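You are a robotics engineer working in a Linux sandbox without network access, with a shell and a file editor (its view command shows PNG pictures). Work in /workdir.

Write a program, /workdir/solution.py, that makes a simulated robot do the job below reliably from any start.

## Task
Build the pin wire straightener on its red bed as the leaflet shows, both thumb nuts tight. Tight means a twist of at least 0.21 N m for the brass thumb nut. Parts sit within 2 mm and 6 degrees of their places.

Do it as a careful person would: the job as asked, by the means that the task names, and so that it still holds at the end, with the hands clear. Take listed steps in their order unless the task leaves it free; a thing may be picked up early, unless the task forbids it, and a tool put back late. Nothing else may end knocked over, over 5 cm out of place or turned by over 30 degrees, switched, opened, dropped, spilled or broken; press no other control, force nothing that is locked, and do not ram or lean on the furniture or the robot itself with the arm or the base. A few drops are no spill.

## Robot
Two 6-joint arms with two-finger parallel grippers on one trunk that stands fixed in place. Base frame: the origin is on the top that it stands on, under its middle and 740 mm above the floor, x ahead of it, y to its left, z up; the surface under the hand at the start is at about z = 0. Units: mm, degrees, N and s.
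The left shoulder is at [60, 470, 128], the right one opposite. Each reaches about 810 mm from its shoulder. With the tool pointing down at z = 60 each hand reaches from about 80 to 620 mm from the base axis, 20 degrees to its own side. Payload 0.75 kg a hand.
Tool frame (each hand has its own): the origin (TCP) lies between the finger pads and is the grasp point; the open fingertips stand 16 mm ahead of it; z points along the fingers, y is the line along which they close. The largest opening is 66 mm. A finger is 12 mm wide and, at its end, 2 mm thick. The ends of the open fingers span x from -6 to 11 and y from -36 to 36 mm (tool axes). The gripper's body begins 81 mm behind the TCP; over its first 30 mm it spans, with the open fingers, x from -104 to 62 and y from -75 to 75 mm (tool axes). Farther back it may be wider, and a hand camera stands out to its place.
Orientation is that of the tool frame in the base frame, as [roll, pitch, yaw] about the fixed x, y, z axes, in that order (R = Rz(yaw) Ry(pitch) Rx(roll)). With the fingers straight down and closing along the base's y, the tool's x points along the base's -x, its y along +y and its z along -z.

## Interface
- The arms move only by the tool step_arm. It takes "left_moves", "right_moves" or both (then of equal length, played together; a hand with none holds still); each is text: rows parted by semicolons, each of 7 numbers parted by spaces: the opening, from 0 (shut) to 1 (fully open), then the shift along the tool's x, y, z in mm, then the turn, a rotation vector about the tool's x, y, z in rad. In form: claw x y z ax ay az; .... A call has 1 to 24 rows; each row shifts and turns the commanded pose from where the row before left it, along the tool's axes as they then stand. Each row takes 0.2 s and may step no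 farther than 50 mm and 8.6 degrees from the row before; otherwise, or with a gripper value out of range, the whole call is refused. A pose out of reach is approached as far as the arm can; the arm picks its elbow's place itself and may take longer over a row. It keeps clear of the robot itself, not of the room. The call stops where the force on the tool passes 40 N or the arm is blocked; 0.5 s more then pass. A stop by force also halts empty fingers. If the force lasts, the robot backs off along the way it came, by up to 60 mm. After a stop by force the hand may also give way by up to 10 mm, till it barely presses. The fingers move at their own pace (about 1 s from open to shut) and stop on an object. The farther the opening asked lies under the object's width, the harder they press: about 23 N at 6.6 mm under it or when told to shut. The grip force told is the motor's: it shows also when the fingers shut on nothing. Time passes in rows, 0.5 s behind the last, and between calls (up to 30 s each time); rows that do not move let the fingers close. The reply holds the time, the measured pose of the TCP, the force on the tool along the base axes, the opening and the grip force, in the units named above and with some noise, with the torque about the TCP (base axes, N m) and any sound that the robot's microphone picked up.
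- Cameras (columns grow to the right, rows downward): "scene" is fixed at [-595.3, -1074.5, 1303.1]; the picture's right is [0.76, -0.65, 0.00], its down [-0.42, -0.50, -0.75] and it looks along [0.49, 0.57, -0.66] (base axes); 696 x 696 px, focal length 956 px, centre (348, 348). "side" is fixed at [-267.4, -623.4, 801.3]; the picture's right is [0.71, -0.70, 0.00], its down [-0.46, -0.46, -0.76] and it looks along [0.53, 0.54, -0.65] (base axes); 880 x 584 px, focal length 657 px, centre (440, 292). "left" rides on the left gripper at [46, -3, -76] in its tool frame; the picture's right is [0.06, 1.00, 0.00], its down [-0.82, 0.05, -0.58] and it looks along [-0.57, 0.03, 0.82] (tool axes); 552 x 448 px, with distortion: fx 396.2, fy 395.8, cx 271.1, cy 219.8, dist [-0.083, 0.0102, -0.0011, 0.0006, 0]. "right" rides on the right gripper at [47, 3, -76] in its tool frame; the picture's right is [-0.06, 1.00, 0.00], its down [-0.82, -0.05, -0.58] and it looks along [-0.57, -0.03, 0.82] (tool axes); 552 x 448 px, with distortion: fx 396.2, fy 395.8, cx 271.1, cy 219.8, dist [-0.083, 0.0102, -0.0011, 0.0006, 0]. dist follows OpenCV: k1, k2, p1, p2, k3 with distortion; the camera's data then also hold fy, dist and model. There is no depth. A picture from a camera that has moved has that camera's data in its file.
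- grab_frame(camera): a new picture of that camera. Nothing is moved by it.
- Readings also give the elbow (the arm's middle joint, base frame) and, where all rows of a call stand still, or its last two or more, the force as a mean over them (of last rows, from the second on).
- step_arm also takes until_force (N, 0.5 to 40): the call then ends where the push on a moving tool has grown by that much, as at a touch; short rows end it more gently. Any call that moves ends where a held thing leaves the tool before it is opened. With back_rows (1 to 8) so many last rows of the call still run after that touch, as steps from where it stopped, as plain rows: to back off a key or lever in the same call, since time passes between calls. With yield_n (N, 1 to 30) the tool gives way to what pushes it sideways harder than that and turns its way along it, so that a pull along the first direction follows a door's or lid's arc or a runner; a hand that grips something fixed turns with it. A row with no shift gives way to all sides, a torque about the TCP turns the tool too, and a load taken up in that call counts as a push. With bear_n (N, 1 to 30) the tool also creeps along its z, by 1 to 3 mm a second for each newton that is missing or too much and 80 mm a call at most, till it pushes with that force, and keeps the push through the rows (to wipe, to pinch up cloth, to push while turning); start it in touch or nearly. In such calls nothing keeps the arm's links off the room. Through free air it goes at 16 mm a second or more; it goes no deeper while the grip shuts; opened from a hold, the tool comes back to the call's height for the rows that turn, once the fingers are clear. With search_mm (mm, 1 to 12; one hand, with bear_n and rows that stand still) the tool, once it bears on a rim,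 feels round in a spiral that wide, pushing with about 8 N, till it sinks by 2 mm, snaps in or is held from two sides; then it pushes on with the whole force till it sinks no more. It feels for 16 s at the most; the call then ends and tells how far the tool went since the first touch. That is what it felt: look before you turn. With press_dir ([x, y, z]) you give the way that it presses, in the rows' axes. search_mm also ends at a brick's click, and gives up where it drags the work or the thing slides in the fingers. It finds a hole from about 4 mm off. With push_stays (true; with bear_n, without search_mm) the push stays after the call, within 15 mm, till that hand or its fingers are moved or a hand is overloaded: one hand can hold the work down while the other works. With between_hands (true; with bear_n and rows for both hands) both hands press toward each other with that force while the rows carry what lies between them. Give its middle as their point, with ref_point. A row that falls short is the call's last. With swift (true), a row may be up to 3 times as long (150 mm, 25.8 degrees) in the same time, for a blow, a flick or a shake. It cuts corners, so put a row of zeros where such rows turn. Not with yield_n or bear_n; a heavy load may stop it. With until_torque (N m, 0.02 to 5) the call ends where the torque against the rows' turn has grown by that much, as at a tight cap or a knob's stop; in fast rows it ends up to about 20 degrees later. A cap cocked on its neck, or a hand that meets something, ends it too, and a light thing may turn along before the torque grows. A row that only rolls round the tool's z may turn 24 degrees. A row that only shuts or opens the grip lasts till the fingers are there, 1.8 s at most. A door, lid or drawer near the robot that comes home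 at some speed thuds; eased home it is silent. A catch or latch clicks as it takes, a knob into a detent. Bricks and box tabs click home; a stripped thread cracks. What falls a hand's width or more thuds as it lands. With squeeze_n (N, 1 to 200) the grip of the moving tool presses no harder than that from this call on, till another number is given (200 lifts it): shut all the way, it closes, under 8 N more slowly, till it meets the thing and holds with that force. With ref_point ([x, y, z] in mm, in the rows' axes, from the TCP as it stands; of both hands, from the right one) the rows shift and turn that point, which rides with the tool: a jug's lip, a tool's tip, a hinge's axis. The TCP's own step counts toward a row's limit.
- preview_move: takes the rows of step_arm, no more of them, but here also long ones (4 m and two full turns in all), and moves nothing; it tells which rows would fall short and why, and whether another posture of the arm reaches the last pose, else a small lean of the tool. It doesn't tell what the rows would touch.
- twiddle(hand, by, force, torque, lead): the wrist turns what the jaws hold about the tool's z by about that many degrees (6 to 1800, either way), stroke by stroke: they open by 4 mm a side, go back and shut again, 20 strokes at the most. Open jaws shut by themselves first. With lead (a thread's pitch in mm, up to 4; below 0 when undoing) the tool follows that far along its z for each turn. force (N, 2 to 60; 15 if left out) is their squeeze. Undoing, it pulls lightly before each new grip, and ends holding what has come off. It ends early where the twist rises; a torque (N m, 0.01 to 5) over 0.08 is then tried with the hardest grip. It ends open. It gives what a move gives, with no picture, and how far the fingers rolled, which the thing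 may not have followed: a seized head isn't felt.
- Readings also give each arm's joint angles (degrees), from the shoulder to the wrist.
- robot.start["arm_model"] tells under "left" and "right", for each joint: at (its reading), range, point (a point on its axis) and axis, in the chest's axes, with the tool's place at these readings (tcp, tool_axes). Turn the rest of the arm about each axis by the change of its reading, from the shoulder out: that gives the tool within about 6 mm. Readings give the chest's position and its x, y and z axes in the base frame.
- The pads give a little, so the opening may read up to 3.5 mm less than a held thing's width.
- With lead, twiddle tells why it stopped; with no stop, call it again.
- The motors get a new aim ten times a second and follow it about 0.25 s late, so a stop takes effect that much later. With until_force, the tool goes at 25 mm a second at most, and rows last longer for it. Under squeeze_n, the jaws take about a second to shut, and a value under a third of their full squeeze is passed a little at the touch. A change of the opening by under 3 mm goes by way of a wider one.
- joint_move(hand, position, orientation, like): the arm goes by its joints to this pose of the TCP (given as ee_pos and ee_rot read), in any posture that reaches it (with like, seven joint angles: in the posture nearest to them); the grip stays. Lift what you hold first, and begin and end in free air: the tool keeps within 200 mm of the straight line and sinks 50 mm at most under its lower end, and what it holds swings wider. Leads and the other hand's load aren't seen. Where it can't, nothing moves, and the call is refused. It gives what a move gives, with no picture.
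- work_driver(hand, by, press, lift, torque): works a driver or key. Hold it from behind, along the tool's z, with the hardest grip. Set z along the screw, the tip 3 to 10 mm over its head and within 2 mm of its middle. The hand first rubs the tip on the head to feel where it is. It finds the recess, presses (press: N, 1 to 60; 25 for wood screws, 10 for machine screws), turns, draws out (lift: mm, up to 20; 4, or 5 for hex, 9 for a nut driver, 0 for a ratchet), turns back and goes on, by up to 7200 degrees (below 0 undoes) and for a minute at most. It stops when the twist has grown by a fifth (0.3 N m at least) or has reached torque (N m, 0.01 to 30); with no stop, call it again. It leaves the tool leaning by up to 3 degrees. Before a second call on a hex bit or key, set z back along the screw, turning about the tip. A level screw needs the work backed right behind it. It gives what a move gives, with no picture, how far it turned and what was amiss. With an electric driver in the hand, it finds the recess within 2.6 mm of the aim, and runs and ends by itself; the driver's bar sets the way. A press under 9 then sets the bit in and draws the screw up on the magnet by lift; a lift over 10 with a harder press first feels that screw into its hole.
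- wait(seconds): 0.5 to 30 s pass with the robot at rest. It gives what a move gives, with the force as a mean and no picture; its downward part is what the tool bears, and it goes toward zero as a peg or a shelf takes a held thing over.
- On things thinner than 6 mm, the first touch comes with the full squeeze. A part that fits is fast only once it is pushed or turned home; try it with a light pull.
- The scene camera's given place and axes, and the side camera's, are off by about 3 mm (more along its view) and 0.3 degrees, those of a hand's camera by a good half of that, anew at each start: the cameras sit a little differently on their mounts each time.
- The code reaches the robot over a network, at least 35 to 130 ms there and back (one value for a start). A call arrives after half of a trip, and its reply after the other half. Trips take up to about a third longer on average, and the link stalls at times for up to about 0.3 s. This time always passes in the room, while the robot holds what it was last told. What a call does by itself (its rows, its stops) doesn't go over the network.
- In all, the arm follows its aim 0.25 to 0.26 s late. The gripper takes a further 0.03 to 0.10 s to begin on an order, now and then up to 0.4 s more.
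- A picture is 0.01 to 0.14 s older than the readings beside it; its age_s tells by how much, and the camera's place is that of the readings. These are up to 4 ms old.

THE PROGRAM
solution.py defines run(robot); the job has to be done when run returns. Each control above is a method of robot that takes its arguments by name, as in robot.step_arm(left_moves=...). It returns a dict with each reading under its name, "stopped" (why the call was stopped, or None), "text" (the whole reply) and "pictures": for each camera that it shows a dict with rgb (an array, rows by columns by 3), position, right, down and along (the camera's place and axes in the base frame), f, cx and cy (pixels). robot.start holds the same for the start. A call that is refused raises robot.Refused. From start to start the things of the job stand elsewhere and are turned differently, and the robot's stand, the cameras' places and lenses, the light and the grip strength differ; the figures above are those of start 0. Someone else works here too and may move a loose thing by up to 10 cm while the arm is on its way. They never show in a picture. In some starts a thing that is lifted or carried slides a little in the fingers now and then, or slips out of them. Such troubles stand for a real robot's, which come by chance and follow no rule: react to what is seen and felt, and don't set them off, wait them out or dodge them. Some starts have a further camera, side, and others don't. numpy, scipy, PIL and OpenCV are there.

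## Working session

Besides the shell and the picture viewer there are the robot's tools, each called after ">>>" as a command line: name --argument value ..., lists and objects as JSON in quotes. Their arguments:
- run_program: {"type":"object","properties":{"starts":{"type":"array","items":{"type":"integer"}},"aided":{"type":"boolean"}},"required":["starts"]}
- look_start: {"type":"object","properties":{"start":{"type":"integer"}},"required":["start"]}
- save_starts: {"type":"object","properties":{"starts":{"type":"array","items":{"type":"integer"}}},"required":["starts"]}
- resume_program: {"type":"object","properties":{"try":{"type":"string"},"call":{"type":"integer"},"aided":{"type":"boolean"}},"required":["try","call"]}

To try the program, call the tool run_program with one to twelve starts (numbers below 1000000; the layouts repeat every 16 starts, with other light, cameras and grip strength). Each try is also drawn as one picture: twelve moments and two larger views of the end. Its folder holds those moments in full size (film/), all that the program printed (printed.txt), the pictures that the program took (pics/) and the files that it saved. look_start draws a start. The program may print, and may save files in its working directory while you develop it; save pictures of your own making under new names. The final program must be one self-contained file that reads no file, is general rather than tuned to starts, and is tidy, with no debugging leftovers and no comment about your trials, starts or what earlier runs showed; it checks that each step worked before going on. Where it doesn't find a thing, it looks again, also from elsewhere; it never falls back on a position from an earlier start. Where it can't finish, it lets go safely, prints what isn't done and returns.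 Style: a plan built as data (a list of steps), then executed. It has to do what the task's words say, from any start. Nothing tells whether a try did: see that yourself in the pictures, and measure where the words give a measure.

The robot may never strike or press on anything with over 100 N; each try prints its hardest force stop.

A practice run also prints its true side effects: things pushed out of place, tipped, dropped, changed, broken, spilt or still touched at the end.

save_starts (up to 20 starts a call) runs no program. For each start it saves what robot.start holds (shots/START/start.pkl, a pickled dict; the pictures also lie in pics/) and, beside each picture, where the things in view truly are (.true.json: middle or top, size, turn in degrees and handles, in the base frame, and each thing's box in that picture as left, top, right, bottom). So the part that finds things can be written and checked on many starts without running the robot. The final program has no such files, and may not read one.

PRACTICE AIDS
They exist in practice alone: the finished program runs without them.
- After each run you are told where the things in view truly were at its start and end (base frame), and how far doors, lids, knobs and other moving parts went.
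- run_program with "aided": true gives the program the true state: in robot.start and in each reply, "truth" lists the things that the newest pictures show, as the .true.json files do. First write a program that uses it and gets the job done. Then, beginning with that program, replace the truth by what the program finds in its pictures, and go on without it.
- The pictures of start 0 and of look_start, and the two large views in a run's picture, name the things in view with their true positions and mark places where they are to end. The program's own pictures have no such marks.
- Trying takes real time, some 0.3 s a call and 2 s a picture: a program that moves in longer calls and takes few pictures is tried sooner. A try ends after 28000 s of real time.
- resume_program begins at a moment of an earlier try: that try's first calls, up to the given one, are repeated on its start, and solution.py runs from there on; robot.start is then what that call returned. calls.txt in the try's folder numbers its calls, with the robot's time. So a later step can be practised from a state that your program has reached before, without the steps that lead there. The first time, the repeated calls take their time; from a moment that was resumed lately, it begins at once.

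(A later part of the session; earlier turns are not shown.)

```bash
cd /workdir && cat src/40_bench.py src/50_survey.py
```

```text
# ---------------------------------------------------------------------------------------
# What stands on the table, and how far a hand keeps from it
# ---------------------------------------------------------------------------------------

class Solid:
    """A box with rounded upright edges, given by the pose of the middle of its top."""

    def __init__(self, top, size, rounding=0.0):
        self.to_local = inverse(top @ shift([0, 0, -size[2] / 2]))
        self.half, self.rounding = np.array(size) / 2 - [rounding, rounding, 0], rounding
        self.top = top[2, 3] if top[2, 2] > 0.999 else np.inf

    def distance(self, points):
        def beyond(a, b):
            return np.hypot(np.maximum(a, 0), np.maximum(b, 0)) + np.minimum(np.maximum(a, b), 0)

        x, y, z = np.moveaxis(np.abs(apply(self.to_local, points)) - self.half, -1, 0)
        return beyond(beyond(x, y) - self.rounding, z)


def block(frame, x, y, top, width, length, rounding=0.0):
    """A solid that stands on the table."""
    return Solid(frame @ shift([x, y, top]), [width, length, top + 50], rounding)


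def pillar(frame, x, y, top, radius):
    return block(frame, x, y, top, 2 * radius, 2 * radius, radius)


def slope(frame, foot, head, thickness, width):
    """A solid that leans from its foot (x, z) to its head (x, z)."""
    run, rise = np.subtract(head, foot)
    top = frame @ shift([head[0], 0, head[1]]) @ turn("y", np.degrees(np.arctan2(run, rise)))
    return Solid(top, [thickness, width, np.hypot(run, rise)])


def box_points(low, high, counts):
    return np.array(list(itertools.product(*map(np.linspace, low, high, counts))))


HAND_BODY = np.vstack([box_points((-32, -75, -111), (32, 75, -81), (3, 7, 2)),
                       box_points((-110, -25, -140), (-45, 25, -81), (3, 3, 2)),
                       box_points((-25, -40, -225), (25, 40, -140), (2, 3, 3)),
                       box_points((33, -15, -95), (62, 15, -63), (2, 2, 2))])


def hand_points(opening, held=None):
    """Points on the hand and on what it holds, in the tool's frame."""
    fingers = finger_points(opening, [0, 5, 10, 16, 23, 32, 45, 62, 80], (-5.0, 10.5))
    points = [fingers.reshape(-1, 3), HAND_BODY]
    if held is not None:
        half = np.array([held.kind.width, held.kind.length, 0]) / 2
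        points.append(apply(held.pose, box_points(-half - UP * held.kind.height, half, (2, 7, 2))))
    return np.vstack(points)


class Bench:
    """The places of the bed, the leaflet, the rack, the plate's stand and the parts."""

    def __init__(self, shoulders):
        self.shoulders = shoulders
        self.bed = self.leaflet = self.rack = self.stand = None
        self.parts = []

    def loose(self, kind):
        return [part for part in self.parts if part.kind is kind and not part.built]

    def in_work_area(self, points, margin=0.0):
        x, y = np.moveaxis(np.asarray(points)[..., :2] - self.bed[:2, 3], -1, 0)
        return (x < WORK_DEPTH - margin) & (y < WORK_LEFT - margin) & (y > WORK_RIGHT + margin)

    def on_fixture(self, place):
        """Whether a place lies on the bed, the rack or the plate's stand, or under the leaflet."""
        areas = [(self.bed, 47, 139), (self.rack, 20, 106), (self.stand, 27, 88),
                 (self.leaflet @ shift([300, 0, 0]), 300, LEAFLET_WIDTH / 2)]
        return any(frame is not None and np.all(np.abs(apply(inverse(frame), place)[:2]) < half) for frame, *half in areas)

    def solids(self, without=None):
        base, bed, area = np.eye(4), self.bed, shift(self.bed[:3, 3])
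        solids = [pillar(base, 0, 0, 58, 51), pillar(base, 0, 0, 95, 40), slope(base, (0, 60), (-160, 600), 44, 60),
                  block(area, WORK_DEPTH + 100, 0, 900, 200, 3000), block(area, 0, WORK_LEFT + 100, 900, 3000, 200),
                  block(area, 0, WORK_RIGHT - 200, 105, 400, 400),
                  slope(self.leaflet, (0, 0), (LEAFLET_SETBACK, LEAFLET_HEIGHT), 16, LEAFLET_WIDTH + 16),
                  slope(self.leaflet, (LEAFLET_DEPTH, 0), (LEAFLET_SETBACK - 20, LEAFLET_HEIGHT - 40), 30, LEAFLET_WIDTH + 16),
                  block(bed, 0, 0, 11, 94, 278), block(bed, 0, 0, BED_TOP, 80, 228)]
        for x, y, _ in self.shoulders:
            solids += [pillar(base, x, y, 90, 68), Solid(shift([x, y, 200]), [196, 196, 110], 98)]
        for x, y in STUDS:
            solids += [block(bed, x, y, POST_TOP, 28, 20), pillar(bed, x, y, STUD_TOP, 4)]
        if self.rack is not None:
            solids.append(block(self.rack, 0, 0, RACK_TOP, 40, 212))
        if self.stand is not None:
            solids.append(block(self.stand, 0, 0, 8, 58, 178))
        for part in self.parts:
            if part is not without:
                kind = part.kind
                solids.append(Solid(part.pose, [kind.width, kind.length, kind.height], kind.width / 2 * (kind.face > 0)))
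        return solids


def clearance(arm, q, points, solids, cap):
    """For each row of joint angles, how far the arm and the points on its hand keep from the solids, up to `cap`."""
    elbow, wrist, _ = (frame[:, :3, 3] for frame in arm.frames(q))
    tools = arm.pose_at(q)
    places = np.concatenate([apply(tools, points), np.linspace(elbow, wrist, 5, axis=1)], axis=1).astype(np.float32)
    radii = np.append(np.zeros(len(points)), [62, 50, 45, 45, 45])
    middles = places.mean(axis=1)
    spans = (norm(places - middles[:, None]) + radii).max(axis=1)
    nearest = np.full(len(q), float(cap))
    for solid in solids:
        rows = solid.distance(middles) - spans < nearest
        columns = (places[..., 2].min(axis=0) - radii < solid.top + cap)
        if rows.any() and columns.any():
            gaps = solid.distance(places[rows][:, columns]) - radii[columns]
            nearest[rows] = np.minimum(nearest[rows], gaps.min(axis=1))
    return nearest


# ---------------------------------------------------------------------------------------
# Choosing how to hold a part
# ---------------------------------------------------------------------------------------

LEANS = np.arange(-45, 41, 5.0)
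LOOK_BACK, LIFT, HOVER = 55.0, 45.0, 22.0
PICK_GAP = 12.0  # how much wider than a part the fingers open


def release_opening(kind):
    return kind.width + (5.0 if kind is ROLLER else PICK_GAP)


def held_pose(kind, lean, spin=0.0):
    """Where a part is to sit in the tool's frame: its grip on the middle of the pads."""
    across = 0.0 if kind is NUT else 3.0
    dip = max(np.sin(np.radians(lean)) * (corner - across) for corner in (-2, 10))
    return shift([across, 0, FINGER_TIP]) @ turn("y", lean - 180) @ turn("z", spin) @ shift(UP * (kind.grip - dip))


@dataclass
class Stance:
    """How an arm stands when the part that it holds is at a pose."""
    arm: Arm
    held: np.ndarray  # the part in the tool's frame
    spin: float  # how far a round part is turned about its axis
    cost: float = 0.0

    def tool(self, pose):
        return pose @ turn("z", self.spin) @ inverse(self.held)


def best_stance(arm, held, kind, pose, solids, rise, shunned=()):
    """The cheapest stance in which to leave a part at a pose that it reaches from `rise` above, or with no rise to take it.

    Tool poses like the `shunned` ones cost more.
    """
    spins = np.zeros(1) if kind is PLATE else np.arange(0, 360, 7.5)
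    tools = Stance(arm, held, spins).tool(pose)
    ways = [shift(UP * share * (rise or LIFT)) @ tools for share in (0, 0.5, 1)]
    if not rise:
        ways += [tools @ shift(-UP * LOOK_BACK * share) for share in (0.5, 1)]
    q = arm.joints_for(np.stack(ways, axis=1))
    room = np.minimum(q - JOINT_LOW, JOINT_HIGH - q).min(axis=1)
    costs = np.where(room.min(axis=1) > 0, 0.0, np.inf)
    rows = np.flatnonzero(costs == 0)
    if len(rows):
        beside = [solid for solid in solids if solid.top > pose[2, 3] - kind.grip]
        points = hand_points(release_opening(kind) if rise else kind.width + PICK_GAP)
        gap = clearance(arm, q[rows].reshape(-1, 6), points, beside, 12).reshape(len(rows), -1).min(axis=1)
        gap = np.minimum(gap, apply(tools[rows], HAND_BODY)[..., 2].min(axis=1))
        costs[rows] = np.where(gap > 0, 60 / (np.maximum(gap, 0) + 1), np.inf)
        costs[rows] += 0.25 * np.maximum(25 - room[rows], 0).sum(axis=1) + 0.015 * np.abs(q[rows, 0, 5])
        # A nearly straight elbow makes fine moves shaky.
        costs[rows] += (0.012 if rise else 0.003) * np.maximum(70 - q[rows, 0, 2], 0) ** 2
        for other in shunned:
            costs[rows] += 25 * np.exp(-(angle_of(inverse(other) @ tools[rows]) / 30) ** 2)
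    return Stance(arm, held, spins[costs.argmin()], costs.min())


def plan_transfer(arms, bench, part, goal, rise, leans=LEANS, shunned=()):
    """The cheapest pair of stances in which one arm takes a part and leaves it at a goal, and its cost."""
    kind, solids, best, least = part.kind, bench.solids(without=part), None, np.inf
    for lean in sorted(leans, key=abs):
        if least < 11 + 0.2 * abs(lean):
            break
        for arm, spin in itertools.product(arms, (90, -90) if kind is PLATE else (0,)):
            held = held_pose(kind, lean, spin)
            take = best_stance(arm, held, kind, part.pose, solids, 0, shunned)
            cost = take.cost + 0.2 * abs(lean)
            if cost + 4 < least:
                leave = best_stance(arm, held, kind, goal, solids, rise)
                if cost + leave.cost < least:
                    best, least = (take, leave), cost + leave.cost
    return best, least


def free_spots(bench, kind, near):
    """Poses in which a part could stand on the table with room for a hand, the nearest to a place first."""
    spots = at_height(np.mgrid[120:560:20, -600:600:20].reshape(2, -1).T, 5)
    spots = spots[bench.in_work_area(spots, 100)]
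    room = np.min([solid.distance(spots) for solid in bench.solids()], axis=0) - kind.length / 2
    chosen = []
    for spot in sorted(spots[room > 32], key=lambda spot: norm(spot - near)):
        if all(norm(spot - other) > 50 for other in chosen):
            chosen.append(spot)
    return [shift(at_height(spot, kind.height)) for spot in chosen]


# ---------------------------------------------------------------------------------------
# Getting about, and looking around
# ---------------------------------------------------------------------------------------

# Views of the bed for calibration: yaw off the arm's heading, lean, and the camera's distance.
BED_VIEWS = [(0, 5, 290), (40, -5, 250), (-25, -5, 270), (60, 10, 210), (30, 25, 260), (0, 20, 210),
             (-35, 25, 270), (-50, 5, 230), (-20, 10, 190), (15, -8, 195), (25, 5, 340)]
BEST_RAY = np.array([-np.sin(np.radians(25)), 0, np.cos(np.radians(25))])
TRAVEL_GAP = 25.0


class Scout:
    """Moves the arms between places without touching anything, and keeps the bench's map."""

    def __init__(self, robot):
        self.robot = robot
        self.arms = [Arm(robot, hand) for hand in ("left", "right")]
        self.bench = Bench([arm.shoulder for arm in self.arms])
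        self.fixed_cameras = [name for name in ("scene", "side") if name in robot.start["pictures"]]
        self.views, self.sightings, self.spots = [], [], {}

    # Getting about

    def gaps(self, arm, q):
        """How far an arm, with what it holds, keeps from everything at each row of joint angles."""
        points = hand_points(arm.opening, arm.held)
        return np.minimum(clearance(arm, q, points, self.bench.solids(), TRAVEL_GAP),
                          apply(arm.pose_at(q), points)[..., 2].min(axis=1))

    def travel(self, arm, pose):
        """Bring an arm to a pose by the first route that keeps clear, with the other arm out of the way."""
        for other in self.arms:
            if other is not arm and self.in_the_way(other):
                self.swing(other, self.parking(other))
        self.swing(arm, pose)

    def swing(self, arm, pose):
        def raised(q, height):
            tool = arm.pose_at(q)
            return arm.joints_for(shift(UP * max(height - tool[2, 3], 0)) @ tool)

        def tucked(q):
            tool = tool_pose(at_height(arm.shoulder + apply(turn("z", q[0]), [290, 0, 0]), 230), q[0] - q[5])
            return arm.joints_for(tool)

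        start, goal = arm.q, arm.joints_for(pose)
        if not np.isfinite(goal).all():
            raise Trouble("a pose is out of reach")
        routes = [[]] + [[raised(start, height), raised(goal, height)] for height in (130, 180)]
        routes += [[raised(start, 150), tucked(start), tucked(goal), raised(goal, 150)]]
        best, widest = None, -np.inf
        for route in routes:
            corners = [q for q in [start, *route, goal] if np.isfinite(q).all()]
            path = np.vstack([np.linspace(a, b, 2 + int(np.abs(b - a).max() / 2)) for a, b in zip(corners, corners[1:])])
            gaps = self.gaps(arm, path)
            # Near its ends a route may keep as close as they are.
            places = arm.pose_at(path)[:, :3, 3]
            needed = np.minimum.reduce([gaps[end] + 0.15 * norm(places - places[end]) for end in (0, -1)])
            spare = (gaps - np.minimum(needed, TRAVEL_GAP)).min()
            if spare > widest:
                best, widest, narrowest = path, spare, gaps[1:].min() - min(gaps[0], 0)
            if spare > -2:
                break
        LOG("  swing", arm.hand, pose[:3, 3], len(route), round(widest, 1), round(narrowest, 1))
        if narrowest < -1:
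            raise Trouble("there is no clear way")
        if arm.follow(best)["stopped"]:
            raise Trouble("the arm was stopped on its way")

    @staticmethod
    def parking(arm):
        return tool_pose(at_height(arm.shoulder + [240, -30 * arm.side, 0], 260), 0)

    def in_the_way(self, arm):
        return norm(arm.pose[:3, 3] - self.parking(arm)[:3, 3]) > 40

    def park(self):
        for arm in sorted(self.arms, key=lambda arm: -arm.pose[2, 3]):
            if self.in_the_way(arm):
                self.swing(arm, self.parking(arm))

    def look_from(self, arm, pose, opening=FULL_OPENING):
        arm.opening = opening
        self.travel(arm, pose)
        return arm.look()

    def viewpoint(self, arm, target, yaw, lean, distance):
        """A reachable, clear pose near the wished one from which the hand's camera sees a target, or None."""
        options = itertools.product((0, -15, 15, -30, 30), (0, 6, 12, 20, 28), (0, 25, 50, 90, 140))
        options = np.array(sorted(options, key=lambda option: np.abs(option) @ [1, 1.5, 0.5]))
        poses = tool_pose(target, yaw + options[:, 0], lean + options[:, 1],
                          arm.mount[:3, 3] + BEST_RAY * (distance + options[:, 2:]))
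        for pose in poses[arm.reaches(poses, 6)]:
            if self.gaps(arm, arm.joints_for(pose)[None])[0] >= TRAVEL_GAP:
                return pose
        return None

    # Looking around

    def find_bed(self):
        """Rough places of the bed and the leaflet from the fixed cameras, and again with the arms out of their view."""
        views = [View(self.robot.start["pictures"][name]) for name in self.fixed_cameras]
        for _ in range(2):
            candidates = bed_candidates(views)
            self.bench.bed = flat_pose(*(candidates[0] if candidates else (300, 0)), 0)
            self.bench.leaflet = find_leaflet(views)
            if not any(map(self.in_the_way, self.arms)):
                break
            self.park()
            views = [View(self.robot.grab_frame(camera=name)["pictures"][name]) for name in self.fixed_cameras]
        self.views = views

    def calibrate_arms(self):
        """Look at the bare bed's holes from many sides with each arm, the nearer one first."""
        for arm in sorted(self.arms, key=lambda arm: norm(arm.shoulder - self.bench.bed[:3, 3])):
            count = 0
            for turned, lean, distance in BED_VIEWS:
                target = at_height(self.bench.bed[:3, 3], BED_TOP)
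                pose = self.viewpoint(arm, target, arm.heading_to(target) + turned * arm.side, lean, distance)
                if pose is None:
                    continue
                view = self.look_from(arm, pose)
                arm.learn_bias(view)
                self.views.append(view)
                pixels = find_holes(view, self.bench.bed, trusted=count >= 3)
                LOG(" bedview", arm.hand, turned, lean, distance, None if pixels is None else np.isfinite(pixels).sum() // 2)
                if pixels is not None:
                    self.sightings.append((view, pixels))
                    count += 1
                    if count <= 4:
                        self.bench.bed, _ = calibrate(self.arms, self.sightings, self.bench.bed)
            if count < 4:
                raise Trouble(f"the {arm.hand} hand's camera does not find the bed's holes")
            self.bench.bed, misfit = calibrate(self.arms, self.sightings, self.bench.bed)
            LOG("calib", arm.hand, count, misfit, self.bench.bed[:2, 3], yaw_of(self.bench.bed), arm.errors)
        for view in self.views:
            view.update()
        self.bench.leaflet = find_leaflet(self.views)

    def note_rings(self, view, middle=None, reach=330):
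        """Enter the loose rings that a view shows into the map; gives those parts."""
        noted = []
        for kind, place, quality in find_rings(view, RINGS, middle, reach):
            if not self.bench.in_work_area(place, -50) or self.bench.on_fixture(place):
                continue
            quality *= min(1.0, (300 / norm(place - view.pose[:3, 3])) ** 0.5)
            part = next((part for part in self.bench.parts if part.kind in RINGS and not part.built
                         and norm(part.place[:2] - place[:2]) < 16), None)
            if part is None:
                part = Part(kind, shift(place), quality)
                self.bench.parts.append(part)
            elif quality >= part.quality - 0.05 or (part.kind is kind and view.arm and middle is not None):
                part.kind, part.pose, part.quality = kind, shift(place), quality
            noted.append(part)
        return noted

    def note_pattern(self, view, find, pattern, needed):
        """Add a view's spots to those that its arm has seen; gives the pattern's pose once enough of it is among them."""
        spots = self.spots.setdefault((view.arm.hand, find.__name__), [])
        for spot in find(view):
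            if self.bench.in_work_area(spot) and not self.bench.on_fixture(spot):
                spots[:] = [other for other in spots[-60:] if norm(other - spot) > 4] + [spot]
        pose, count = match_pattern(np.reshape(spots, (-1, 3)), pattern, 3.0)
        return flat_pose(*pose) if count >= needed else None

    def note_view(self, view):
        bench = self.bench
        if view.arm is None:
            self.note_rings(view, bench.bed[:3, 3], 520)
            return
        self.note_rings(view)
        if bench.rack is None:
            bench.rack = self.note_pattern(view, find_axle_tops, RACK_SLOTS, 5)
            if bench.rack is not None:
                bench.parts += [Part(AXLE, bench.rack @ shift([*slot, RACK_FLOOR + AXLE.height])) for slot in RACK_SLOTS]
        if bench.stand is None:
            bench.stand = self.note_pattern(view, find_plate_holes, PLATE_HOLES, 6)
            if bench.stand is not None:
                bench.parts.append(Part(PLATE, bench.stand @ shift(UP * (STAND_TOP + PLATE.height))))

    def missing(self, kinds):
        return [kind for kind in kinds if sum(part.kind is kind for part in self.bench.parts) < kind.count]

    def search(self, kinds, earlier=(), trail=(), most=30):
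        """Take the views that show most of what is least seen so far, until all parts of these kinds are found.

        The surroundings of the places on a `trail` come first.
        """
        grid = at_height(np.mgrid[20:700:35, -900:900:35].reshape(2, -1).T, 15)
        grid = grid[self.bench.in_work_area(grid, 60)]
        grid = grid[np.min([solid.distance(grid) for solid in self.bench.solids()[:-len(self.bench.parts) or None]], axis=0) > -10]
        options = []
        for arm in self.arms:
            headings, radii, turns, leans = np.mgrid[-105:46:15, 210:520:75, -135:136:45, -15:16:15].reshape(4, -1)
            places = arm.shoulder + radii[:, None] * turn("z", headings * arm.side)[:, :3, 0]
            poses = tool_pose(at_height(places, 235), headings * arm.side + turns, leans)
            poses = poses[arm.reaches(poses, 5)]
            arm.opening = FULL_OPENING
            poses = poses[self.gaps(arm, arm.joints_for(poses)) >= TRAVEL_GAP]
            lens = next(view for view in self.views if view.arm is arm)
            options += [(arm, pose, shown) for pose, shown in zip(poses, lens.shows(poses @ arm.camera_in_tool(), grid))]
        unseen = np.prod([1 - 0.7 * view.shows(view.pose[None], grid)[0] for view in earlier if view.arm] + [np.ones(len(grid))], axis=0)
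        if len(trail):
            unseen *= 0.03 + np.exp(-(norm(grid[:, None, :2] - np.array(trail)[:, :2]).min(axis=1) / 110) ** 2)
        for _ in range(most):
            if not self.missing(kinds):
                return
            gains = [(shown @ unseen) * (1.0 if self.in_the_way(arm) else 0.7) for arm, _, shown in options]
            arm, pose, shown = options.pop(int(np.argmax(gains)))
            view = self.look_from(arm, pose)
            self.views.append(view)
            self.note_view(view)
            unseen *= 1 - 0.7 * shown
            LOG(" search", arm.hand, pose[:3, 3], round(max(gains), 1), [kind.name for kind in self.missing(kinds)])

    def survey(self):
        for view in reversed(self.views):
            self.note_view(view)
        self.search((AXLE, PLATE) + RINGS, self.views)
        self.bench.leaflet = find_leaflet(self.views)
```

```bash
cd /workdir && cat src/60_build.py dev/harness.py dev/t_all.py dev/t_resume.py dev/off.py dev/show.py
```

```text
# ---------------------------------------------------------------------------------------
# Taking a part and putting it in its place
# ---------------------------------------------------------------------------------------

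@dataclass(frozen=True)
class Step:
    """One part to put on the bed."""
    kind: Kind
    seat: tuple  # its place in the bed's frame
    entry: float  # height of its underside where it first meets the hole, axle or stud
    floor: float  # height of its underside at the end

    def __str__(self):
        return f"{self.kind.name} at ({self.seat[0]:g}, {self.seat[1]:g}) on the bed"


TOUCH = 5.0  # N by which the push grows when the tool is held up
TIP = np.array([3.0, 0.0, FINGER_TIP])
# Where to aim beside the believed place when a part doesn't go in: ahead and sideways of the hand.
ASIDES = [(0, 0), (0, 0), (1.5, 0), (-1.5, 0), (0, 1.5), (0, -1.5)]
THREAD_START, PITCH, WRIST_SWING = 61.5, 1.25, 155.0
TIGHT, TIGHT_ENOUGH = 0.35, 0.25  # N m


class Fitter(Scout):
    """Carries out the steps."""

    def __init__(self, robot):
        super().__init__(robot)
        self.shunned, self.trail = [], []

    def goal(self, step, underside=None):
        """The pose of a step's part with its underside at a height; by default, in its place."""
        underside = step.floor if underside is None else underside
        return self.bench.bed @ shift([*step.seat, underside + step.kind.height])

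    # Fine moves.  `tool_at` gives the tool's pose for each height of a point on it.

    def centre(self, arm, tool_at, point, height, tolerance, tries):
        """Steer a point of the tool over its place while it sinks to a height."""
        free = arm.push
        for _ in range(tries):
            now = apply(arm.pose, point)
            miss = norm((apply(tool_at(now[2]), point) - now)[:2])
            LOG("   centre", miss, now[2] - height, arm.push)
            if (miss < tolerance and abs(now[2] - height) < 2) or arm.push > free + TOUCH:
                break
            arm.steer(tool_at(height if now[2] < height - 1.5 else max(height - 0.5, now[2] - 2 - (now[2] - height) / 3)))

    def sink(self, arm, tool_at, point, height, stride, limit):
        """Lower a point of the tool step by step, until it is at a height or is held up; gives where it ends."""
        now, owed = apply(arm.pose, point)[2], 0.0
        while now > height + 0.7 and arm.push < limit and owed < 20:
            wanted = max(now - stride, height - 1)
            arm.steer(tool_at(wanted))
            now = apply(arm.pose, point)[2]
            owed = max(0.0, owed + now - wanted)
            LOG("   sink", apply(arm.pose, point) - apply(tool_at(height), point), arm.reply[arm.hand + "_contact_force"])
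        return now

    # Taking

    def sight(self, part, view):
        """Correct a part's place from a close view; gives whether it is there."""
        if part.kind is AXLE:
            top = find_axle_top(view, part.place, 15)
            pose, support = (part.pose, 0) if top is None else (shift(top), 1)
        elif part.kind is PLATE:
            pose, support = fit_face(view, PLATE, part.pose, 6)
        else:
            self.note_rings(view, part.place, 110)
            pose, support = find_face(view, part.kind, part.pose, 14)
        LOG("  sight", part.kind.name, part.place, pose[:3, 3], support)
        if support > 0.55:
            part.pose = pose
        return support > 0.55

    def take(self, part, stance):
        arm, kind = stance.arm, part.kind
        self.trail.append(part.place)
        view = self.look_from(arm, stance.tool(part.pose) @ shift(-UP * LOOK_BACK), kind.width + PICK_GAP)
        found = self.sight(part, view)
        keep_view("look_" + kind.name, view, part=part.pose)
        if not found:
            self.bench.parts.remove(part)
            raise Trouble(f"the {kind.name} is not where it was")
        grasp = stance.tool(part.pose)
        depth = apply(grasp, TIP)[2]
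        self.shunned.append(grasp)
        beside = [solid for solid in self.bench.solids(without=part) if solid.top > depth]
        if not arm.reaches(grasp, -3) or clearance(arm, arm.joints_for(grasp)[None], hand_points(arm.opening), beside, 1) < -2:
            raise Trouble(f"there is no room to take the {kind.name} that way")

        def tool_at(height):
            return grasp @ shift(UP * (height - depth) / grasp[2, 2])

        arm.move(tool_at(part.place[2] + 18), 12)
        self.centre(arm, tool_at, TIP, part.place[2] + 4, 1.5, 7)
        down = self.sink(arm, tool_at, TIP, depth, 6, arm.push + TOUCH) < depth + 3
        arm.ease()
        if down:
            arm.set_opening(0)
            arm.rest(2)
        LOG("  grip", down, arm.width, arm.reply[arm.hand + "_finger_force"], (inverse(grasp) @ arm.pose)[:3, 3])
        if abs(arm.width - kind.width + 1) > 3.5:
            keep_view("miss_" + kind.name, arm.look(), part=part.pose)
            arm.set_opening(kind.width + PICK_GAP)
            arm.retreat(grasp @ shift(-UP * LOOK_BACK))
            raise Trouble(f"the fingers did not close on the {kind.name}")
        self.note_grip(arm, part, part.pose @ turn("z", stance.spin))
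        arm.lift(LIFT)
        self.check_held(arm)

    def note_grip(self, arm, part, pose):
        """Enter a part as held.  The fingers have centred it, and squared it, where it lay."""
        view, held = arm.look(), inverse(arm.pose) @ pose
        lean = np.degrees(np.arctan2(-held[0, 2], -held[2, 2]))
        attitude = turn("y", lean - 180)
        held = shift(held[:3, 3] * [1, 0, 1]) @ attitude @ turn("z", 90 * round(yaw_of(inverse(attitude) @ held) / 90))
        if part.kind is not AXLE:
            seen, support = fit_face(view, part.kind, view.tool @ held)
            LOG("  in hand", (inverse(held) @ inverse(view.tool) @ seen)[:3, 3], support)
            if support > 0.55:
                held = inverse(view.tool) @ seen
        self.bench.parts.remove(part)
        arm.held = Part(part.kind, held)
        keep_view("shut_" + part.kind.name, view, held=held)

    def check_held(self, arm):
        kind = arm.held.kind
        self.trail.append(arm.pose[:3, 3])
        if arm.width < kind.width - 5:
            keep_view("slip_" + kind.name, arm.look(), held=arm.held.pose)
            arm.held = None
            raise Trouble(f"the {kind.name} slipped out of the fingers")

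    # Putting

    def measure_grip(self, arm):
        """See how a ring or the plate now sits in the fingers."""
        part, view = arm.held, arm.look()
        believed = view.tool @ part.pose
        seen, support = fit_face(view, PLATE, believed, 6) if part.kind is PLATE else find_face(view, part.kind, believed, 10)
        change = inverse(believed) @ seen
        LOG("  hover", change[:3, 3], np.degrees(Rotation.from_matrix(change[:3, :3]).as_rotvec()), support)
        keep_view("hover_" + part.kind.name, view, held=part.pose, bed=self.bench.bed)
        if support > 0.55:
            part.pose = part.pose @ change

    def measure_foot(self, arm, tool_at, step):
        """See where a held axle's foot is, by holding it in front of the dark hole."""
        part, hole = arm.held, self.goal(step, step.entry - AXLE.height)[:3, 3]
        foot = apply(part.pose, -UP * AXLE.height)
        for height, ahead in ((12, 0), (10, 3), (14, -3)):
            camera = apply(tool_at(step.entry + height), arm.mount[:3, 3]) - hole
            aside = shift(at_height(camera * ((height + 1.5) / (camera[2] - height) - (4.9 + ahead) / norm(camera[:2])), 0))
            self.centre(arm, lambda z: aside @ tool_at(z), foot, step.entry + height, 1.5, 5)
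            view = arm.look()
            keep_view("hover_axle", view, held=part.pose, bed=self.bench.bed)
            seen = find_axle_foot(view, apply(view.tool, foot), hole)
            if seen is not None:
                part.pose = shift((apply(inverse(view.tool), seen) - foot) * [1, 0, 1]) @ part.pose
                return

    def insert(self, step, stance):
        """Bring the held part over its place and lower it as far as it goes."""
        arm, kind, part = stance.arm, step.kind, stance.arm.held
        floor = THREAD_START if kind is NUT else step.floor
        aside = np.eye(4)

        def tool_at(underside):
            return self.goal(step, underside) @ turn("z", stance.spin) @ aside @ inverse(part.pose)

        self.travel(arm, tool_at(step.entry + HOVER))
        self.shunned.append(arm.pose)
        for offset in ASIDES:
            self.check_held(arm)
            aside = np.eye(4)
            if kind is AXLE:
                self.measure_foot(arm, tool_at, step)
            else:
                self.measure_grip(arm)
            aside, foot, free = shift([*offset, 0]), apply(part.pose, -UP * kind.height), arm.push
            self.centre(arm, tool_at, foot, step.entry + 3, 0.6, 12)
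            height = self.sink(arm, tool_at, foot, step.entry - 4.5, 2, free + TOUCH)
            if height < step.entry - 3:
                height = self.sink(arm, tool_at, foot, floor, 5, free + TOUCH)
                if height > floor + 2:
                    height = self.sink(arm, tool_at, foot, floor, 2, free + 2 * TOUCH)
            self.check_held(arm)
            if height < floor + 2.5:
                return
            LOG("  STALL", height - step.entry)
            keep_view("stall_" + kind.name, arm.look(), held=part.pose, bed=self.bench.bed)
            arm.ease()
            arm.retreat(tool_at(step.entry + 15))
        raise Trouble(f"the {kind.name} does not go into its place")

    def let_go(self, arm, pose, rise):
        """Open the fingers and rise; gives the part, entered at a pose."""
        part, arm.held = Part(arm.held.kind, pose), None
        self.bench.parts.append(part)
        arm.ease()
        arm.set_opening(release_opening(part.kind))
        arm.lift(rise)
        return part

    def set_down(self, stance, spot):
        """Stand the held part on the table."""
        arm, part = stance.arm, stance.arm.held
        foot = apply(part.pose, -UP * part.kind.height)

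        def tool_at(underside):
            return shift(UP * underside) @ spot @ turn("z", stance.spin) @ inverse(part.pose)

        self.travel(arm, tool_at(LIFT))
        self.check_held(arm)
        self.sink(arm, tool_at, foot, 6, 8, arm.push + TOUCH)
        self.sink(arm, tool_at, foot, -3, 2, arm.push + 3)
        self.let_go(arm, spot, LIFT)

    # The thumb nuts

    def nut_height(self, view, step, underside):
        """The height of the underside of a nut on its stud, near a guess; None if the nut doesn't show there."""
        guess = self.goal(step, underside)
        seen, support = find_face(view, NUT, guess, 8)
        ray, miss = seen[:3, 3] - view.pose[:3, 3], (guess - seen)[:2, 3]
        along = miss @ ray[:2] / (ray[:2] @ ray[:2])
        LOG("  nut", underside + along * ray[2], support, norm(miss - along * ray[:2]))
        return underside + along * ray[2] if support > 0.55 and norm(miss - along * ray[:2]) < 2 else None

    def screw_down(self, arm, step):
        """Turn the nut down stroke by stroke, and tighten it."""
        underside = THREAD_START

        def tool_at(tips):
            return tool_pose(at_height(self.goal(step)[:3, 3], tips), yaw_of(arm.pose) + 180, 0, UP * FINGER_TIP)

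        for stroke in range(16):
            start = arm.q[5]
            stopped = arm.roll(WRIST_SWING - start, 20, until_torque=0.15)["stopped"]
            LOG("  stroke", start, arm.q[5], stopped, arm.twist, arm.reply[arm.hand + "_contact_force"], arm.width)
            underside = max(step.floor, underside - PITCH * (arm.q[5] - start) / 360)
            if stopped:
                for _ in range(10):
                    arm.roll(1.5, 1)
                    LOG("   tighten", arm.q[5], arm.twist, arm.reply[arm.hand + "_contact_force"])
                    if arm.twist > TIGHT:
                        break
            twist = arm.twist
            arm.set_opening(NUT.width + 16)
            view = arm.look()
            keep_view("stroke", view, part=self.goal(step, underside))
            seen = self.nut_height(view, step, underside)
            underside = underside if seen is None else seen
            if twist > TIGHT_ENOUGH and underside < step.floor + 1:
                return
            arm.roll(-WRIST_SWING - arm.q[5], 22)
            self.centre(arm, tool_at, UP * FINGER_TIP, underside + NUT.height - NUT.grip, 1.0, 5)
            arm.set_opening(0)
            arm.rest(2)
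        raise Trouble("the thumb nut does not come tight")

    # Checking

    def shows_in_place(self, view, step):
        goal = self.goal(step)
        if step.kind is AXLE:
            top = find_axle_top(view, goal[:3, 3], 5)
            LOG("  check", None if top is None else top - goal[:3, 3])
            return top is not None and norm(top - goal[:3, 3]) < 3
        seen, support = fit_face(view, step.kind, goal)
        LOG("  check", (seen - goal)[:3, 3], support)
        return support > 0.4 and norm((seen - goal)[:3, 3]) < 2

    def is_in_place(self, arm, step):
        """Whether a step's part shows in its place, from where the hand is or else from farther off."""
        view = arm.look()
        keep_view("done_" + step.kind.name, view, part=self.goal(step), bed=self.bench.bed)
        if self.shows_in_place(view, step):
            return True
        place = self.goal(step)[:3, 3]
        for turned in (25, -25):
            pose = self.viewpoint(arm, place, arm.heading_to(place) + turned, 0, 190)
            if pose is not None and self.shows_in_place(self.look_from(arm, pose), step):
                return True
        return False

    # One step

    def fetch(self, step):
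        """Take the part of a step's kind that is easiest to bring to its place, by way of the table if need be."""
        kind, goal, rise = step.kind, self.goal(step), step.entry - step.floor + HOVER
        leans = [0.0] if kind is NUT else LEANS
        if self.missing([kind]):
            self.search([kind], trail=self.trail, most=14)
        if not self.bench.loose(kind):
            raise Trouble(f"no {kind.name} is to be seen")
        part = min(self.bench.loose(kind), key=lambda part: norm(part.place - goal[:3, 3]))
        plan, cost = plan_transfer(self.arms, self.bench, part, goal, rise, leans, self.shunned)
        LOG("STEP", step, part.place, cost, plan and (plan[0].arm.hand, int(angle_of(plan[0].held @ turn("y", 180))), int(plan[0].spin), int(plan[1].spin)))
        if cost > 60 and kind in RINGS:
            for spot in free_spots(self.bench, kind, (goal[:3, 3] + part.place) / 2)[:10]:
                onward = plan_transfer(self.arms, self.bench, Part(kind, spot), goal, rise, leans)[1]
                if onward < 30:
                    relay, first = plan_transfer(self.arms, self.bench, part, spot, LIFT, LEANS, self.shunned)
                    LOG("  relay", spot[:3, 3], first, onward)
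                    if first + onward < cost:
                        self.take(part, relay[0])
                        self.set_down(relay[1], spot)
                        return self.fetch(step)
        if plan is None:
            raise Trouble(f"no hand can bring the {kind.name} to its place")
        self.take(part, plan[0])
        return plan[0].arm

    def fit(self, arm, step):
        """Put the held part in its place."""
        goal, rise = self.goal(step), step.entry - step.floor + HOVER
        stance = best_stance(arm, arm.held.pose, step.kind, goal, self.bench.solids(), rise, self.shunned)
        if not np.isfinite(stance.cost):
            raise Trouble(f"the {step.kind.name} can't be put in its place as it is held")
        self.insert(step, stance)
        if step.kind is NUT:
            checkpoint(self, "nut")
            self.screw_down(arm, step)
        part = self.let_go(arm, goal, rise + 15)
        part.built = self.is_in_place(arm, step)
        if not part.built:
            self.bench.parts.remove(part)
            raise Trouble(f"the {step.kind.name} does not show in its place")

    def do(self, step):
        self.shunned, self.trail = [], []
        for attempt in range(6):
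            try:
                arm = next((arm for arm in self.arms if arm.held), None)
                if arm is None:
                    arm = self.fetch(step)
                    self.shunned = []
                return self.fit(arm, step)
            except Trouble as trouble:
                LOG("TROUBLE", trouble)
                checkpoint(self, "trouble")
                if attempt == 5:
                    raise


def make_plan():
    """The leaflet's steps in its order.  The middle rollers go first, while there is room for the fingers."""
    axle_top = HOLE_FLOOR + AXLE.height
    return ([Step(AXLE, tuple(hole), BED_TOP, HOLE_FLOOR) for hole in HOLES]
            + [Step(SPACER, tuple(hole), axle_top, BED_TOP) for hole in HOLES]
            + [Step(ROLLER, tuple(hole), axle_top, BED_TOP + SPACER.height) for hole in HOLES[[2, 1, 3, 0, 4]]]
            + [Step(PLATE, (0, 0), STUD_TOP, POST_TOP)]
            + [Step(NUT, tuple(stud), STUD_TOP, POST_TOP + PLATE.height) for stud in STUDS])



# ---- dev harness
import pickle,time,os,traceback
np.set_printoptions(precision=2,suppress=True,linewidth=190)
_out=None; _R=None
def LOG(*a):
    global _out
    if _out is None: _out=open('out.txt','w')
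    print(f'[{_R.n} {_R.t:.0f}]' if _R else '',*[round(float(x),2) if isinstance(x,(float,np.floating)) else x for x in a],file=_out,flush=True)
class Proxy:
    def __init__(s,r,n=0): s.r=r; s.n=n; s.t=0; s.start=r.start; s.Refused=r.Refused; s.pics=0; s._tr=s.truth=None
    def __getattr__(s,k):
        f=getattr(s.r,k)
        def g(**kw):
            rep=f(**kw); s.n+=1; s.t=rep.get('time',s.t); s.truth=rep.get('truth') if rep.get('pictures') else getattr(s,'_tr',None); s._tr=s.truth
            if k not in('step_arm','grab_frame') or rep.get('stopped') or len(kw)>1: LOG('    >',k,{a:b for a,b in kw.items() if 'moves' not in a},'::',rep['text'].split('\n')[0][:300] if not rep.get('stopped') else rep['stopped'])
            return rep
        return g
def keep(name,obj):
    pickle.dump(obj,open(name+'.pkl','wb'))
def keep_view(tag,v,**extra):
    keep(f'view_{_R.n:04d}_{tag}',dict(picture=v.picture,hand=v.arm.hand,q=v.q,opening=v.opening,errors=v.arm.errors,mount=v.arm.mount,shoulder=v.arm.shoulder,links=v.arm.links,truth=_R.truth,**extra))
def checkpoint(b,tag):
    rob=b.robot; b.robot=None
    for a in b.arms: a.robot=None
    views,si=b.views,b.sightings; b.views=[next(v for v in views if v.arm is a) for a in b.arms]; b.sightings=[]
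    def cv(o):
        if isinstance(o,Kind): return ('K',o.name)
    class Pk(pickle.Pickler):
        def persistent_id(s,o): return ('K',o.name) if isinstance(o,Kind) else ('C',o.__name__) if isinstance(o,type) and o.__name__ in globals() and globals()[o.__name__] is o and o.__name__!='Rotation' else None
    Pk(open(f'ck_{_R.n:04d}_{tag}.pkl','wb')).dump(b); b.robot=rob; b.views,b.sightings=views,si
    for a in b.arms: a.robot=rob
def restore(path,robot=None):
    class Up(pickle.Unpickler):
        def persistent_load(s,i): return globals()[i[1].replace('Builder','Fitter')] if i[0]=='C' else next(k for k in(AXLE,PLATE)+RINGS if k.name==i[1])
    b=Up(open(path,'rb')).load(); b.robot=robot
    for a in b.arms: a.robot=robot
    return b

_T=[]
def TRACE(a,before,aim):
    if _R: _T.append(dict(n=_R.n,t=_R.t,hand=a.hand,q0=before,aim=aim,q=a.q,lag=a.lag,F=a.reply[a.hand+'_contact_force'],M=a.reply[a.hand+'_ft_torque'],w=a.width,held=a.held and a.held.kind.name,j=a.reply[a.hand+'_joint angles']))
def run(robot):
    global _R
    _R=robot=Proxy(robot); b=Fitter(robot); i=-1
    try:
        b.find_bed(); b.calibrate_arms(); b.survey(); checkpoint(b,'survey')
        for p in b.bench.parts: LOG(p.kind.name,p.place,p.quality)
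        for i,step in enumerate(make_plan()):
            b.do(step); checkpoint(b,f'step{i}')
        b.park()
    except Trouble as e: print('trouble',i,e)
    except Exception: print('crash',i); LOG(traceback.format_exc())
    finally: keep('trace',_T)
def run(robot):
    global _R
    path,first=open('/workdir/dev/resume.txt').read().split()
    _R=robot=Proxy(robot,int(path.split('ck_')[1][:4])); b=restore('/workdir/runs/'+path,robot); i=-1
    try:
        for i,step in list(enumerate(make_plan()))[int(first.split(':')[0]):int(first.split(':')[1])]:
            b.do(step); checkpoint(b,f'step{i}')
        b.park()
    except Trouble as e: print('trouble',i,e)
    except Exception: print('crash',i); LOG(traceback.format_exc())
    finally: keep('trace',_T)
import sys,pickle,json,glob,time; sys.path.insert(0,'/workdir')
from sol import *
np.set_printoptions(precision=2,suppress=True,linewidth=170)
class Fake:
    def __init__(s,k): s.start=pickle.load(open(f'/workdir/shots/{k}/start.pkl','rb'))
def load(run):
    k=int(run.split('start')[-1]); d=pickle.load(open(f'/workdir/runs/{run}/data.pkl','rb')); R=Fake(k)
    arms={h:Arm(R,h) for h in('left','right')}
    for a,e in zip(arms.values(),d['errors']): a.errors=e
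    d['bedpose']=d['bed'] if np.ndim(d['bed'])==2 else flat_pose(*d['bed']); d['k']=k
    d['arms']=arms; d['views']=[View(p,arms[h],q,o) for h,p,q,o in d['views']]; d['fixed']=[View(p) for p in d['fixed']]
    return d
def truth(k):
    T={}
    for f in glob.glob(f'/workdir/shots/{k%16}/pics/*.true.json'):
        d=json.load(open(f))
        for t in (d if isinstance(d,list) else d.get('things',d.get('truth'))): T[(t['name'],tuple(np.round(t['centre']).astype(int)))]=t
    return [(n,np.array(t['centre'])) for (n,_),t in T.items()]
def true_bench(k):
    R=Fake(k); arms=[Arm(R,h) for h in('left','right')]; T=truth(k); B=Bench([a.shoulder for a in arms])
    ax=np.mean([c for n,c in T if 'axle' in n],axis=0); 
    pl=[c for n,c in T if 'plate' in n]; bed=pl[0][:2]-[70,-290] if pl else ax[:2]-[50,280]
    B.bed=flat_pose(*bed,0); B.rack=flat_pose(*(bed+[50,280]),0); B.stand=flat_pose(*(bed+[70,-290]),0)
    B.leaflet=find_leaflet([View(p) for c,p in R.start['pictures'].items() if c in('scene','side')])
    B.parts=[Part(AXLE,B.rack@shift([*s,60])) for s in RACK_SLOTS]+[Part(PLATE,B.stand@shift([0,0,24]))]
    for n,c in T:
        for kd in(SPACER,ROLLER):
            if kd.name in n and 'axle' not in n: B.parts.append(Part(kd,shift([*c[:2],kd.height])))
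    return arms,B
_F=None
def getview(path):
    global _F
    d=pickle.load(open(path,'rb')); _F=_F or Fake(0); a=Arm(_F,d['hand']); a.errors=d['errors']; a.mount=d['mount']
    a.shoulder=d.get('shoulder',a.shoulder); a.links=d.get('links',a.links)
    v=View(d['picture'],a,d['q'],d['opening']); v.d=d; return v
def crop(v,c,k=3,size=(300,300),marks=(),gain=1):
    M=np.array([[k,0,size[0]/2-k*c[0]],[0,k,size[1]/2-k*c[1]]],float); im=cv2.warpAffine(np.clip(v.picture['rgb']*float(gain),0,255).astype(np.uint8),M,size,flags=cv2.INTER_CUBIC)
    for P,col in marks:
        for q in v.project(P): cv2.circle(im,tuple((M@[*q,1]).round().astype(int).tolist()),1,col,-1)
    return im
def sheet(ims,cols,name='v/a.png'):
    ims=list(ims)+[ims[0]*0]*(-len(ims)%cols); cv2.imwrite('/workdir/'+name,np.vstack([np.hstack(ims[i:i+cols]) for i in range(0,len(ims),cols)])[...,::-1])
def true_bed(k):
    k%=16; dy={2:50,5:100,13:200}.get(k,0 if k in(0,4,9,15) else -50)
    return None if 0 else flat_pose(280 if k in(0,1,6,7,8,11) else 330,10+dy,0)
import sys; sys.path.insert(0,'/workdir/dev'); from off import *
# show.py run from to [tags] [cols] [zoom]
run,a,b=sys.argv[1],int(sys.argv[2]),int(sys.argv[3]); tags=sys.argv[4].split(',') if len(sys.argv)>4 and sys.argv[4]!='-' else None
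cols=int(sys.argv[5]) if len(sys.argv)>5 else 5; zoom=float(sys.argv[6]) if len(sys.argv)>6 else 1.0
ims=[]
for f in sorted(glob.glob(f'/workdir/runs/{run}/view_*')):
    n=int(f.split('/')[-1][5:9]); tag=f.split('/')[-1][10:-4]
    if not a<=n<=b or (tags and not any(tag.startswith(t) for t in tags)): continue
    v=getview(f); d=v.d; P=d['part'] if 'part' in d else v.tool@d['held'] if 'held' in d else None
    kind=next((k for k in(AXLE,PLATE)+RINGS if k.name in tag),NUT)
    pts=face_outline(kind)[0][::4] if kind is not AXLE else np.vstack([circle(3.7,0,12)[0],circle(4.9,-50.5,12)[0]])
    im=crop(v,[276,min(224,150/zoom)],zoom,(300,300),[(apply(P,pts),(0,255,0))] if P is not None else [],gain=1.25)
    cv2.putText(im,f'{n} {tag}',(3,14),0,0.5,(255,255,0),1); ims.append(im)
sheet(ims,cols)
files >40MB are lost on restart. dev/harness.py (LOG, keep_view, checkpoint/restore), build: ./build.sh dev/harness.py dev/t_all.py
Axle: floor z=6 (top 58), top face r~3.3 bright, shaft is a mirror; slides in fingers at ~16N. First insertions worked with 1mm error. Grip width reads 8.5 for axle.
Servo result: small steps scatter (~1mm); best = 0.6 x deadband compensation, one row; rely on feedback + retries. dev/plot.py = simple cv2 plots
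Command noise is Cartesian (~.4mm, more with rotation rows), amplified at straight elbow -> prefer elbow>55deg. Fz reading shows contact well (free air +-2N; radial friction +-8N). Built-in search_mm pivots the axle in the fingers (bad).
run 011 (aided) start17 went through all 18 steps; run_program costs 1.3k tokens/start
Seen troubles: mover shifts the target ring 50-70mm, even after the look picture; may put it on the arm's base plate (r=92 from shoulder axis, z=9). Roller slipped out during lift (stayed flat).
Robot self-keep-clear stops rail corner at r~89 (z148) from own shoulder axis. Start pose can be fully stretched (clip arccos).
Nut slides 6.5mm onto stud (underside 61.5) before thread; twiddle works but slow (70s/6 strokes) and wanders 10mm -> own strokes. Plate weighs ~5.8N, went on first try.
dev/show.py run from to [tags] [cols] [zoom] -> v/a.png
```

>>> resume_program --try "011_start17" --call 903 --aided true

```text
start 17: the program ran to its end; ended at 1267 s after 222 calls; force stops 0; side effects: none; picture: runs/013_start17/film.png
truly, at the start (base frame, mm): roller axle middle [330.0, 324.0, 34.0], turned -90.0 degrees; brass spacer middle [271.0, 144.0, 5.0], turned -109.0 degrees; grooved roller middle [101.0, -238.0, 9.0], turned 156.0 degrees; roller axle middle [330.0, 282.0, 34.0], turned -90.0 degrees; brass spacer middle [422.0, 221.0, 5.0], turned -99.0 degrees; grooved roller middle [378.0, -128.0, 9.0], turned -108.0 degrees; roller axle middle [330.0, 240.0, 34.0], turned -90.0 degrees; brass spacer middle [521.0, 268.0, 5.0], turned 171.0 degrees; grooved roller middle [156.0, -25.0, 9.0], turned -124.0 degrees; roller axle middle [330.0, 198.0, 34.0], turned -90.0 degrees; brass spacer middle [192.0, 63.0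, 5.0], turned 156.0 degrees; grooved roller middle [207.0, -452.0, 9.0], turned 40.0 degrees; roller axle middle [330.0, 156.0, 34.0], turned -90.0 degrees; brass spacer middle [217.0, 170.0, 5.0], turned -12.0 degrees; grooved roller middle [163.0, -156.0, 9.0], turned 146.0 degrees; black bridge plate middle [350.0, -330.0, 21.0], turned -90.0 degrees
truly, at the end (base frame, mm): roller axle middle [298.0, 16.0, 32.0], turned -124.0 degrees; brass spacer middle [263.0, -68.0, 25.0], turned -162.0 degrees; grooved roller middle [263.0, -11.0, 38.0], turned 66.0 degrees; roller axle middle [263.0, -12.0, 32.0], turned -124.0 degrees; brass spacer middle [263.0, -12.0, 25.0], turned -128.0 degrees; grooved roller middle [298.0, -39.0, 38.0], turned 178.0 degrees; roller axle middle [298.0, -40.0, 32.0], turned -101.0 degrees; brass spacer middle [298.0, 16.0, 25.0], turned 125.0 degrees; grooved roller middle [263.0, -68.0, 38.0], turned 168.0 degrees; roller axle middle [263.0, -68.0, 32.0], turned -91.0 degrees; brass spacer middle [298.0, -97.0, 25.0], turned 136.0 degrees; grooved roller middle [297.0, -96.0, 38.0], turned 139.0 degrees; roller axle middle [297.0, -96.0, 32.0], turned -145.0 degrees; brass spacer middle [298.0, -39.0, 25.0], turned 27.0 degrees; grooved roller middle [359.0, 85.0, 9.0], turned 173.0 degrees; black bridge plate middle [281.0, -39.0, 51.0], turned -90.0 degrees
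```

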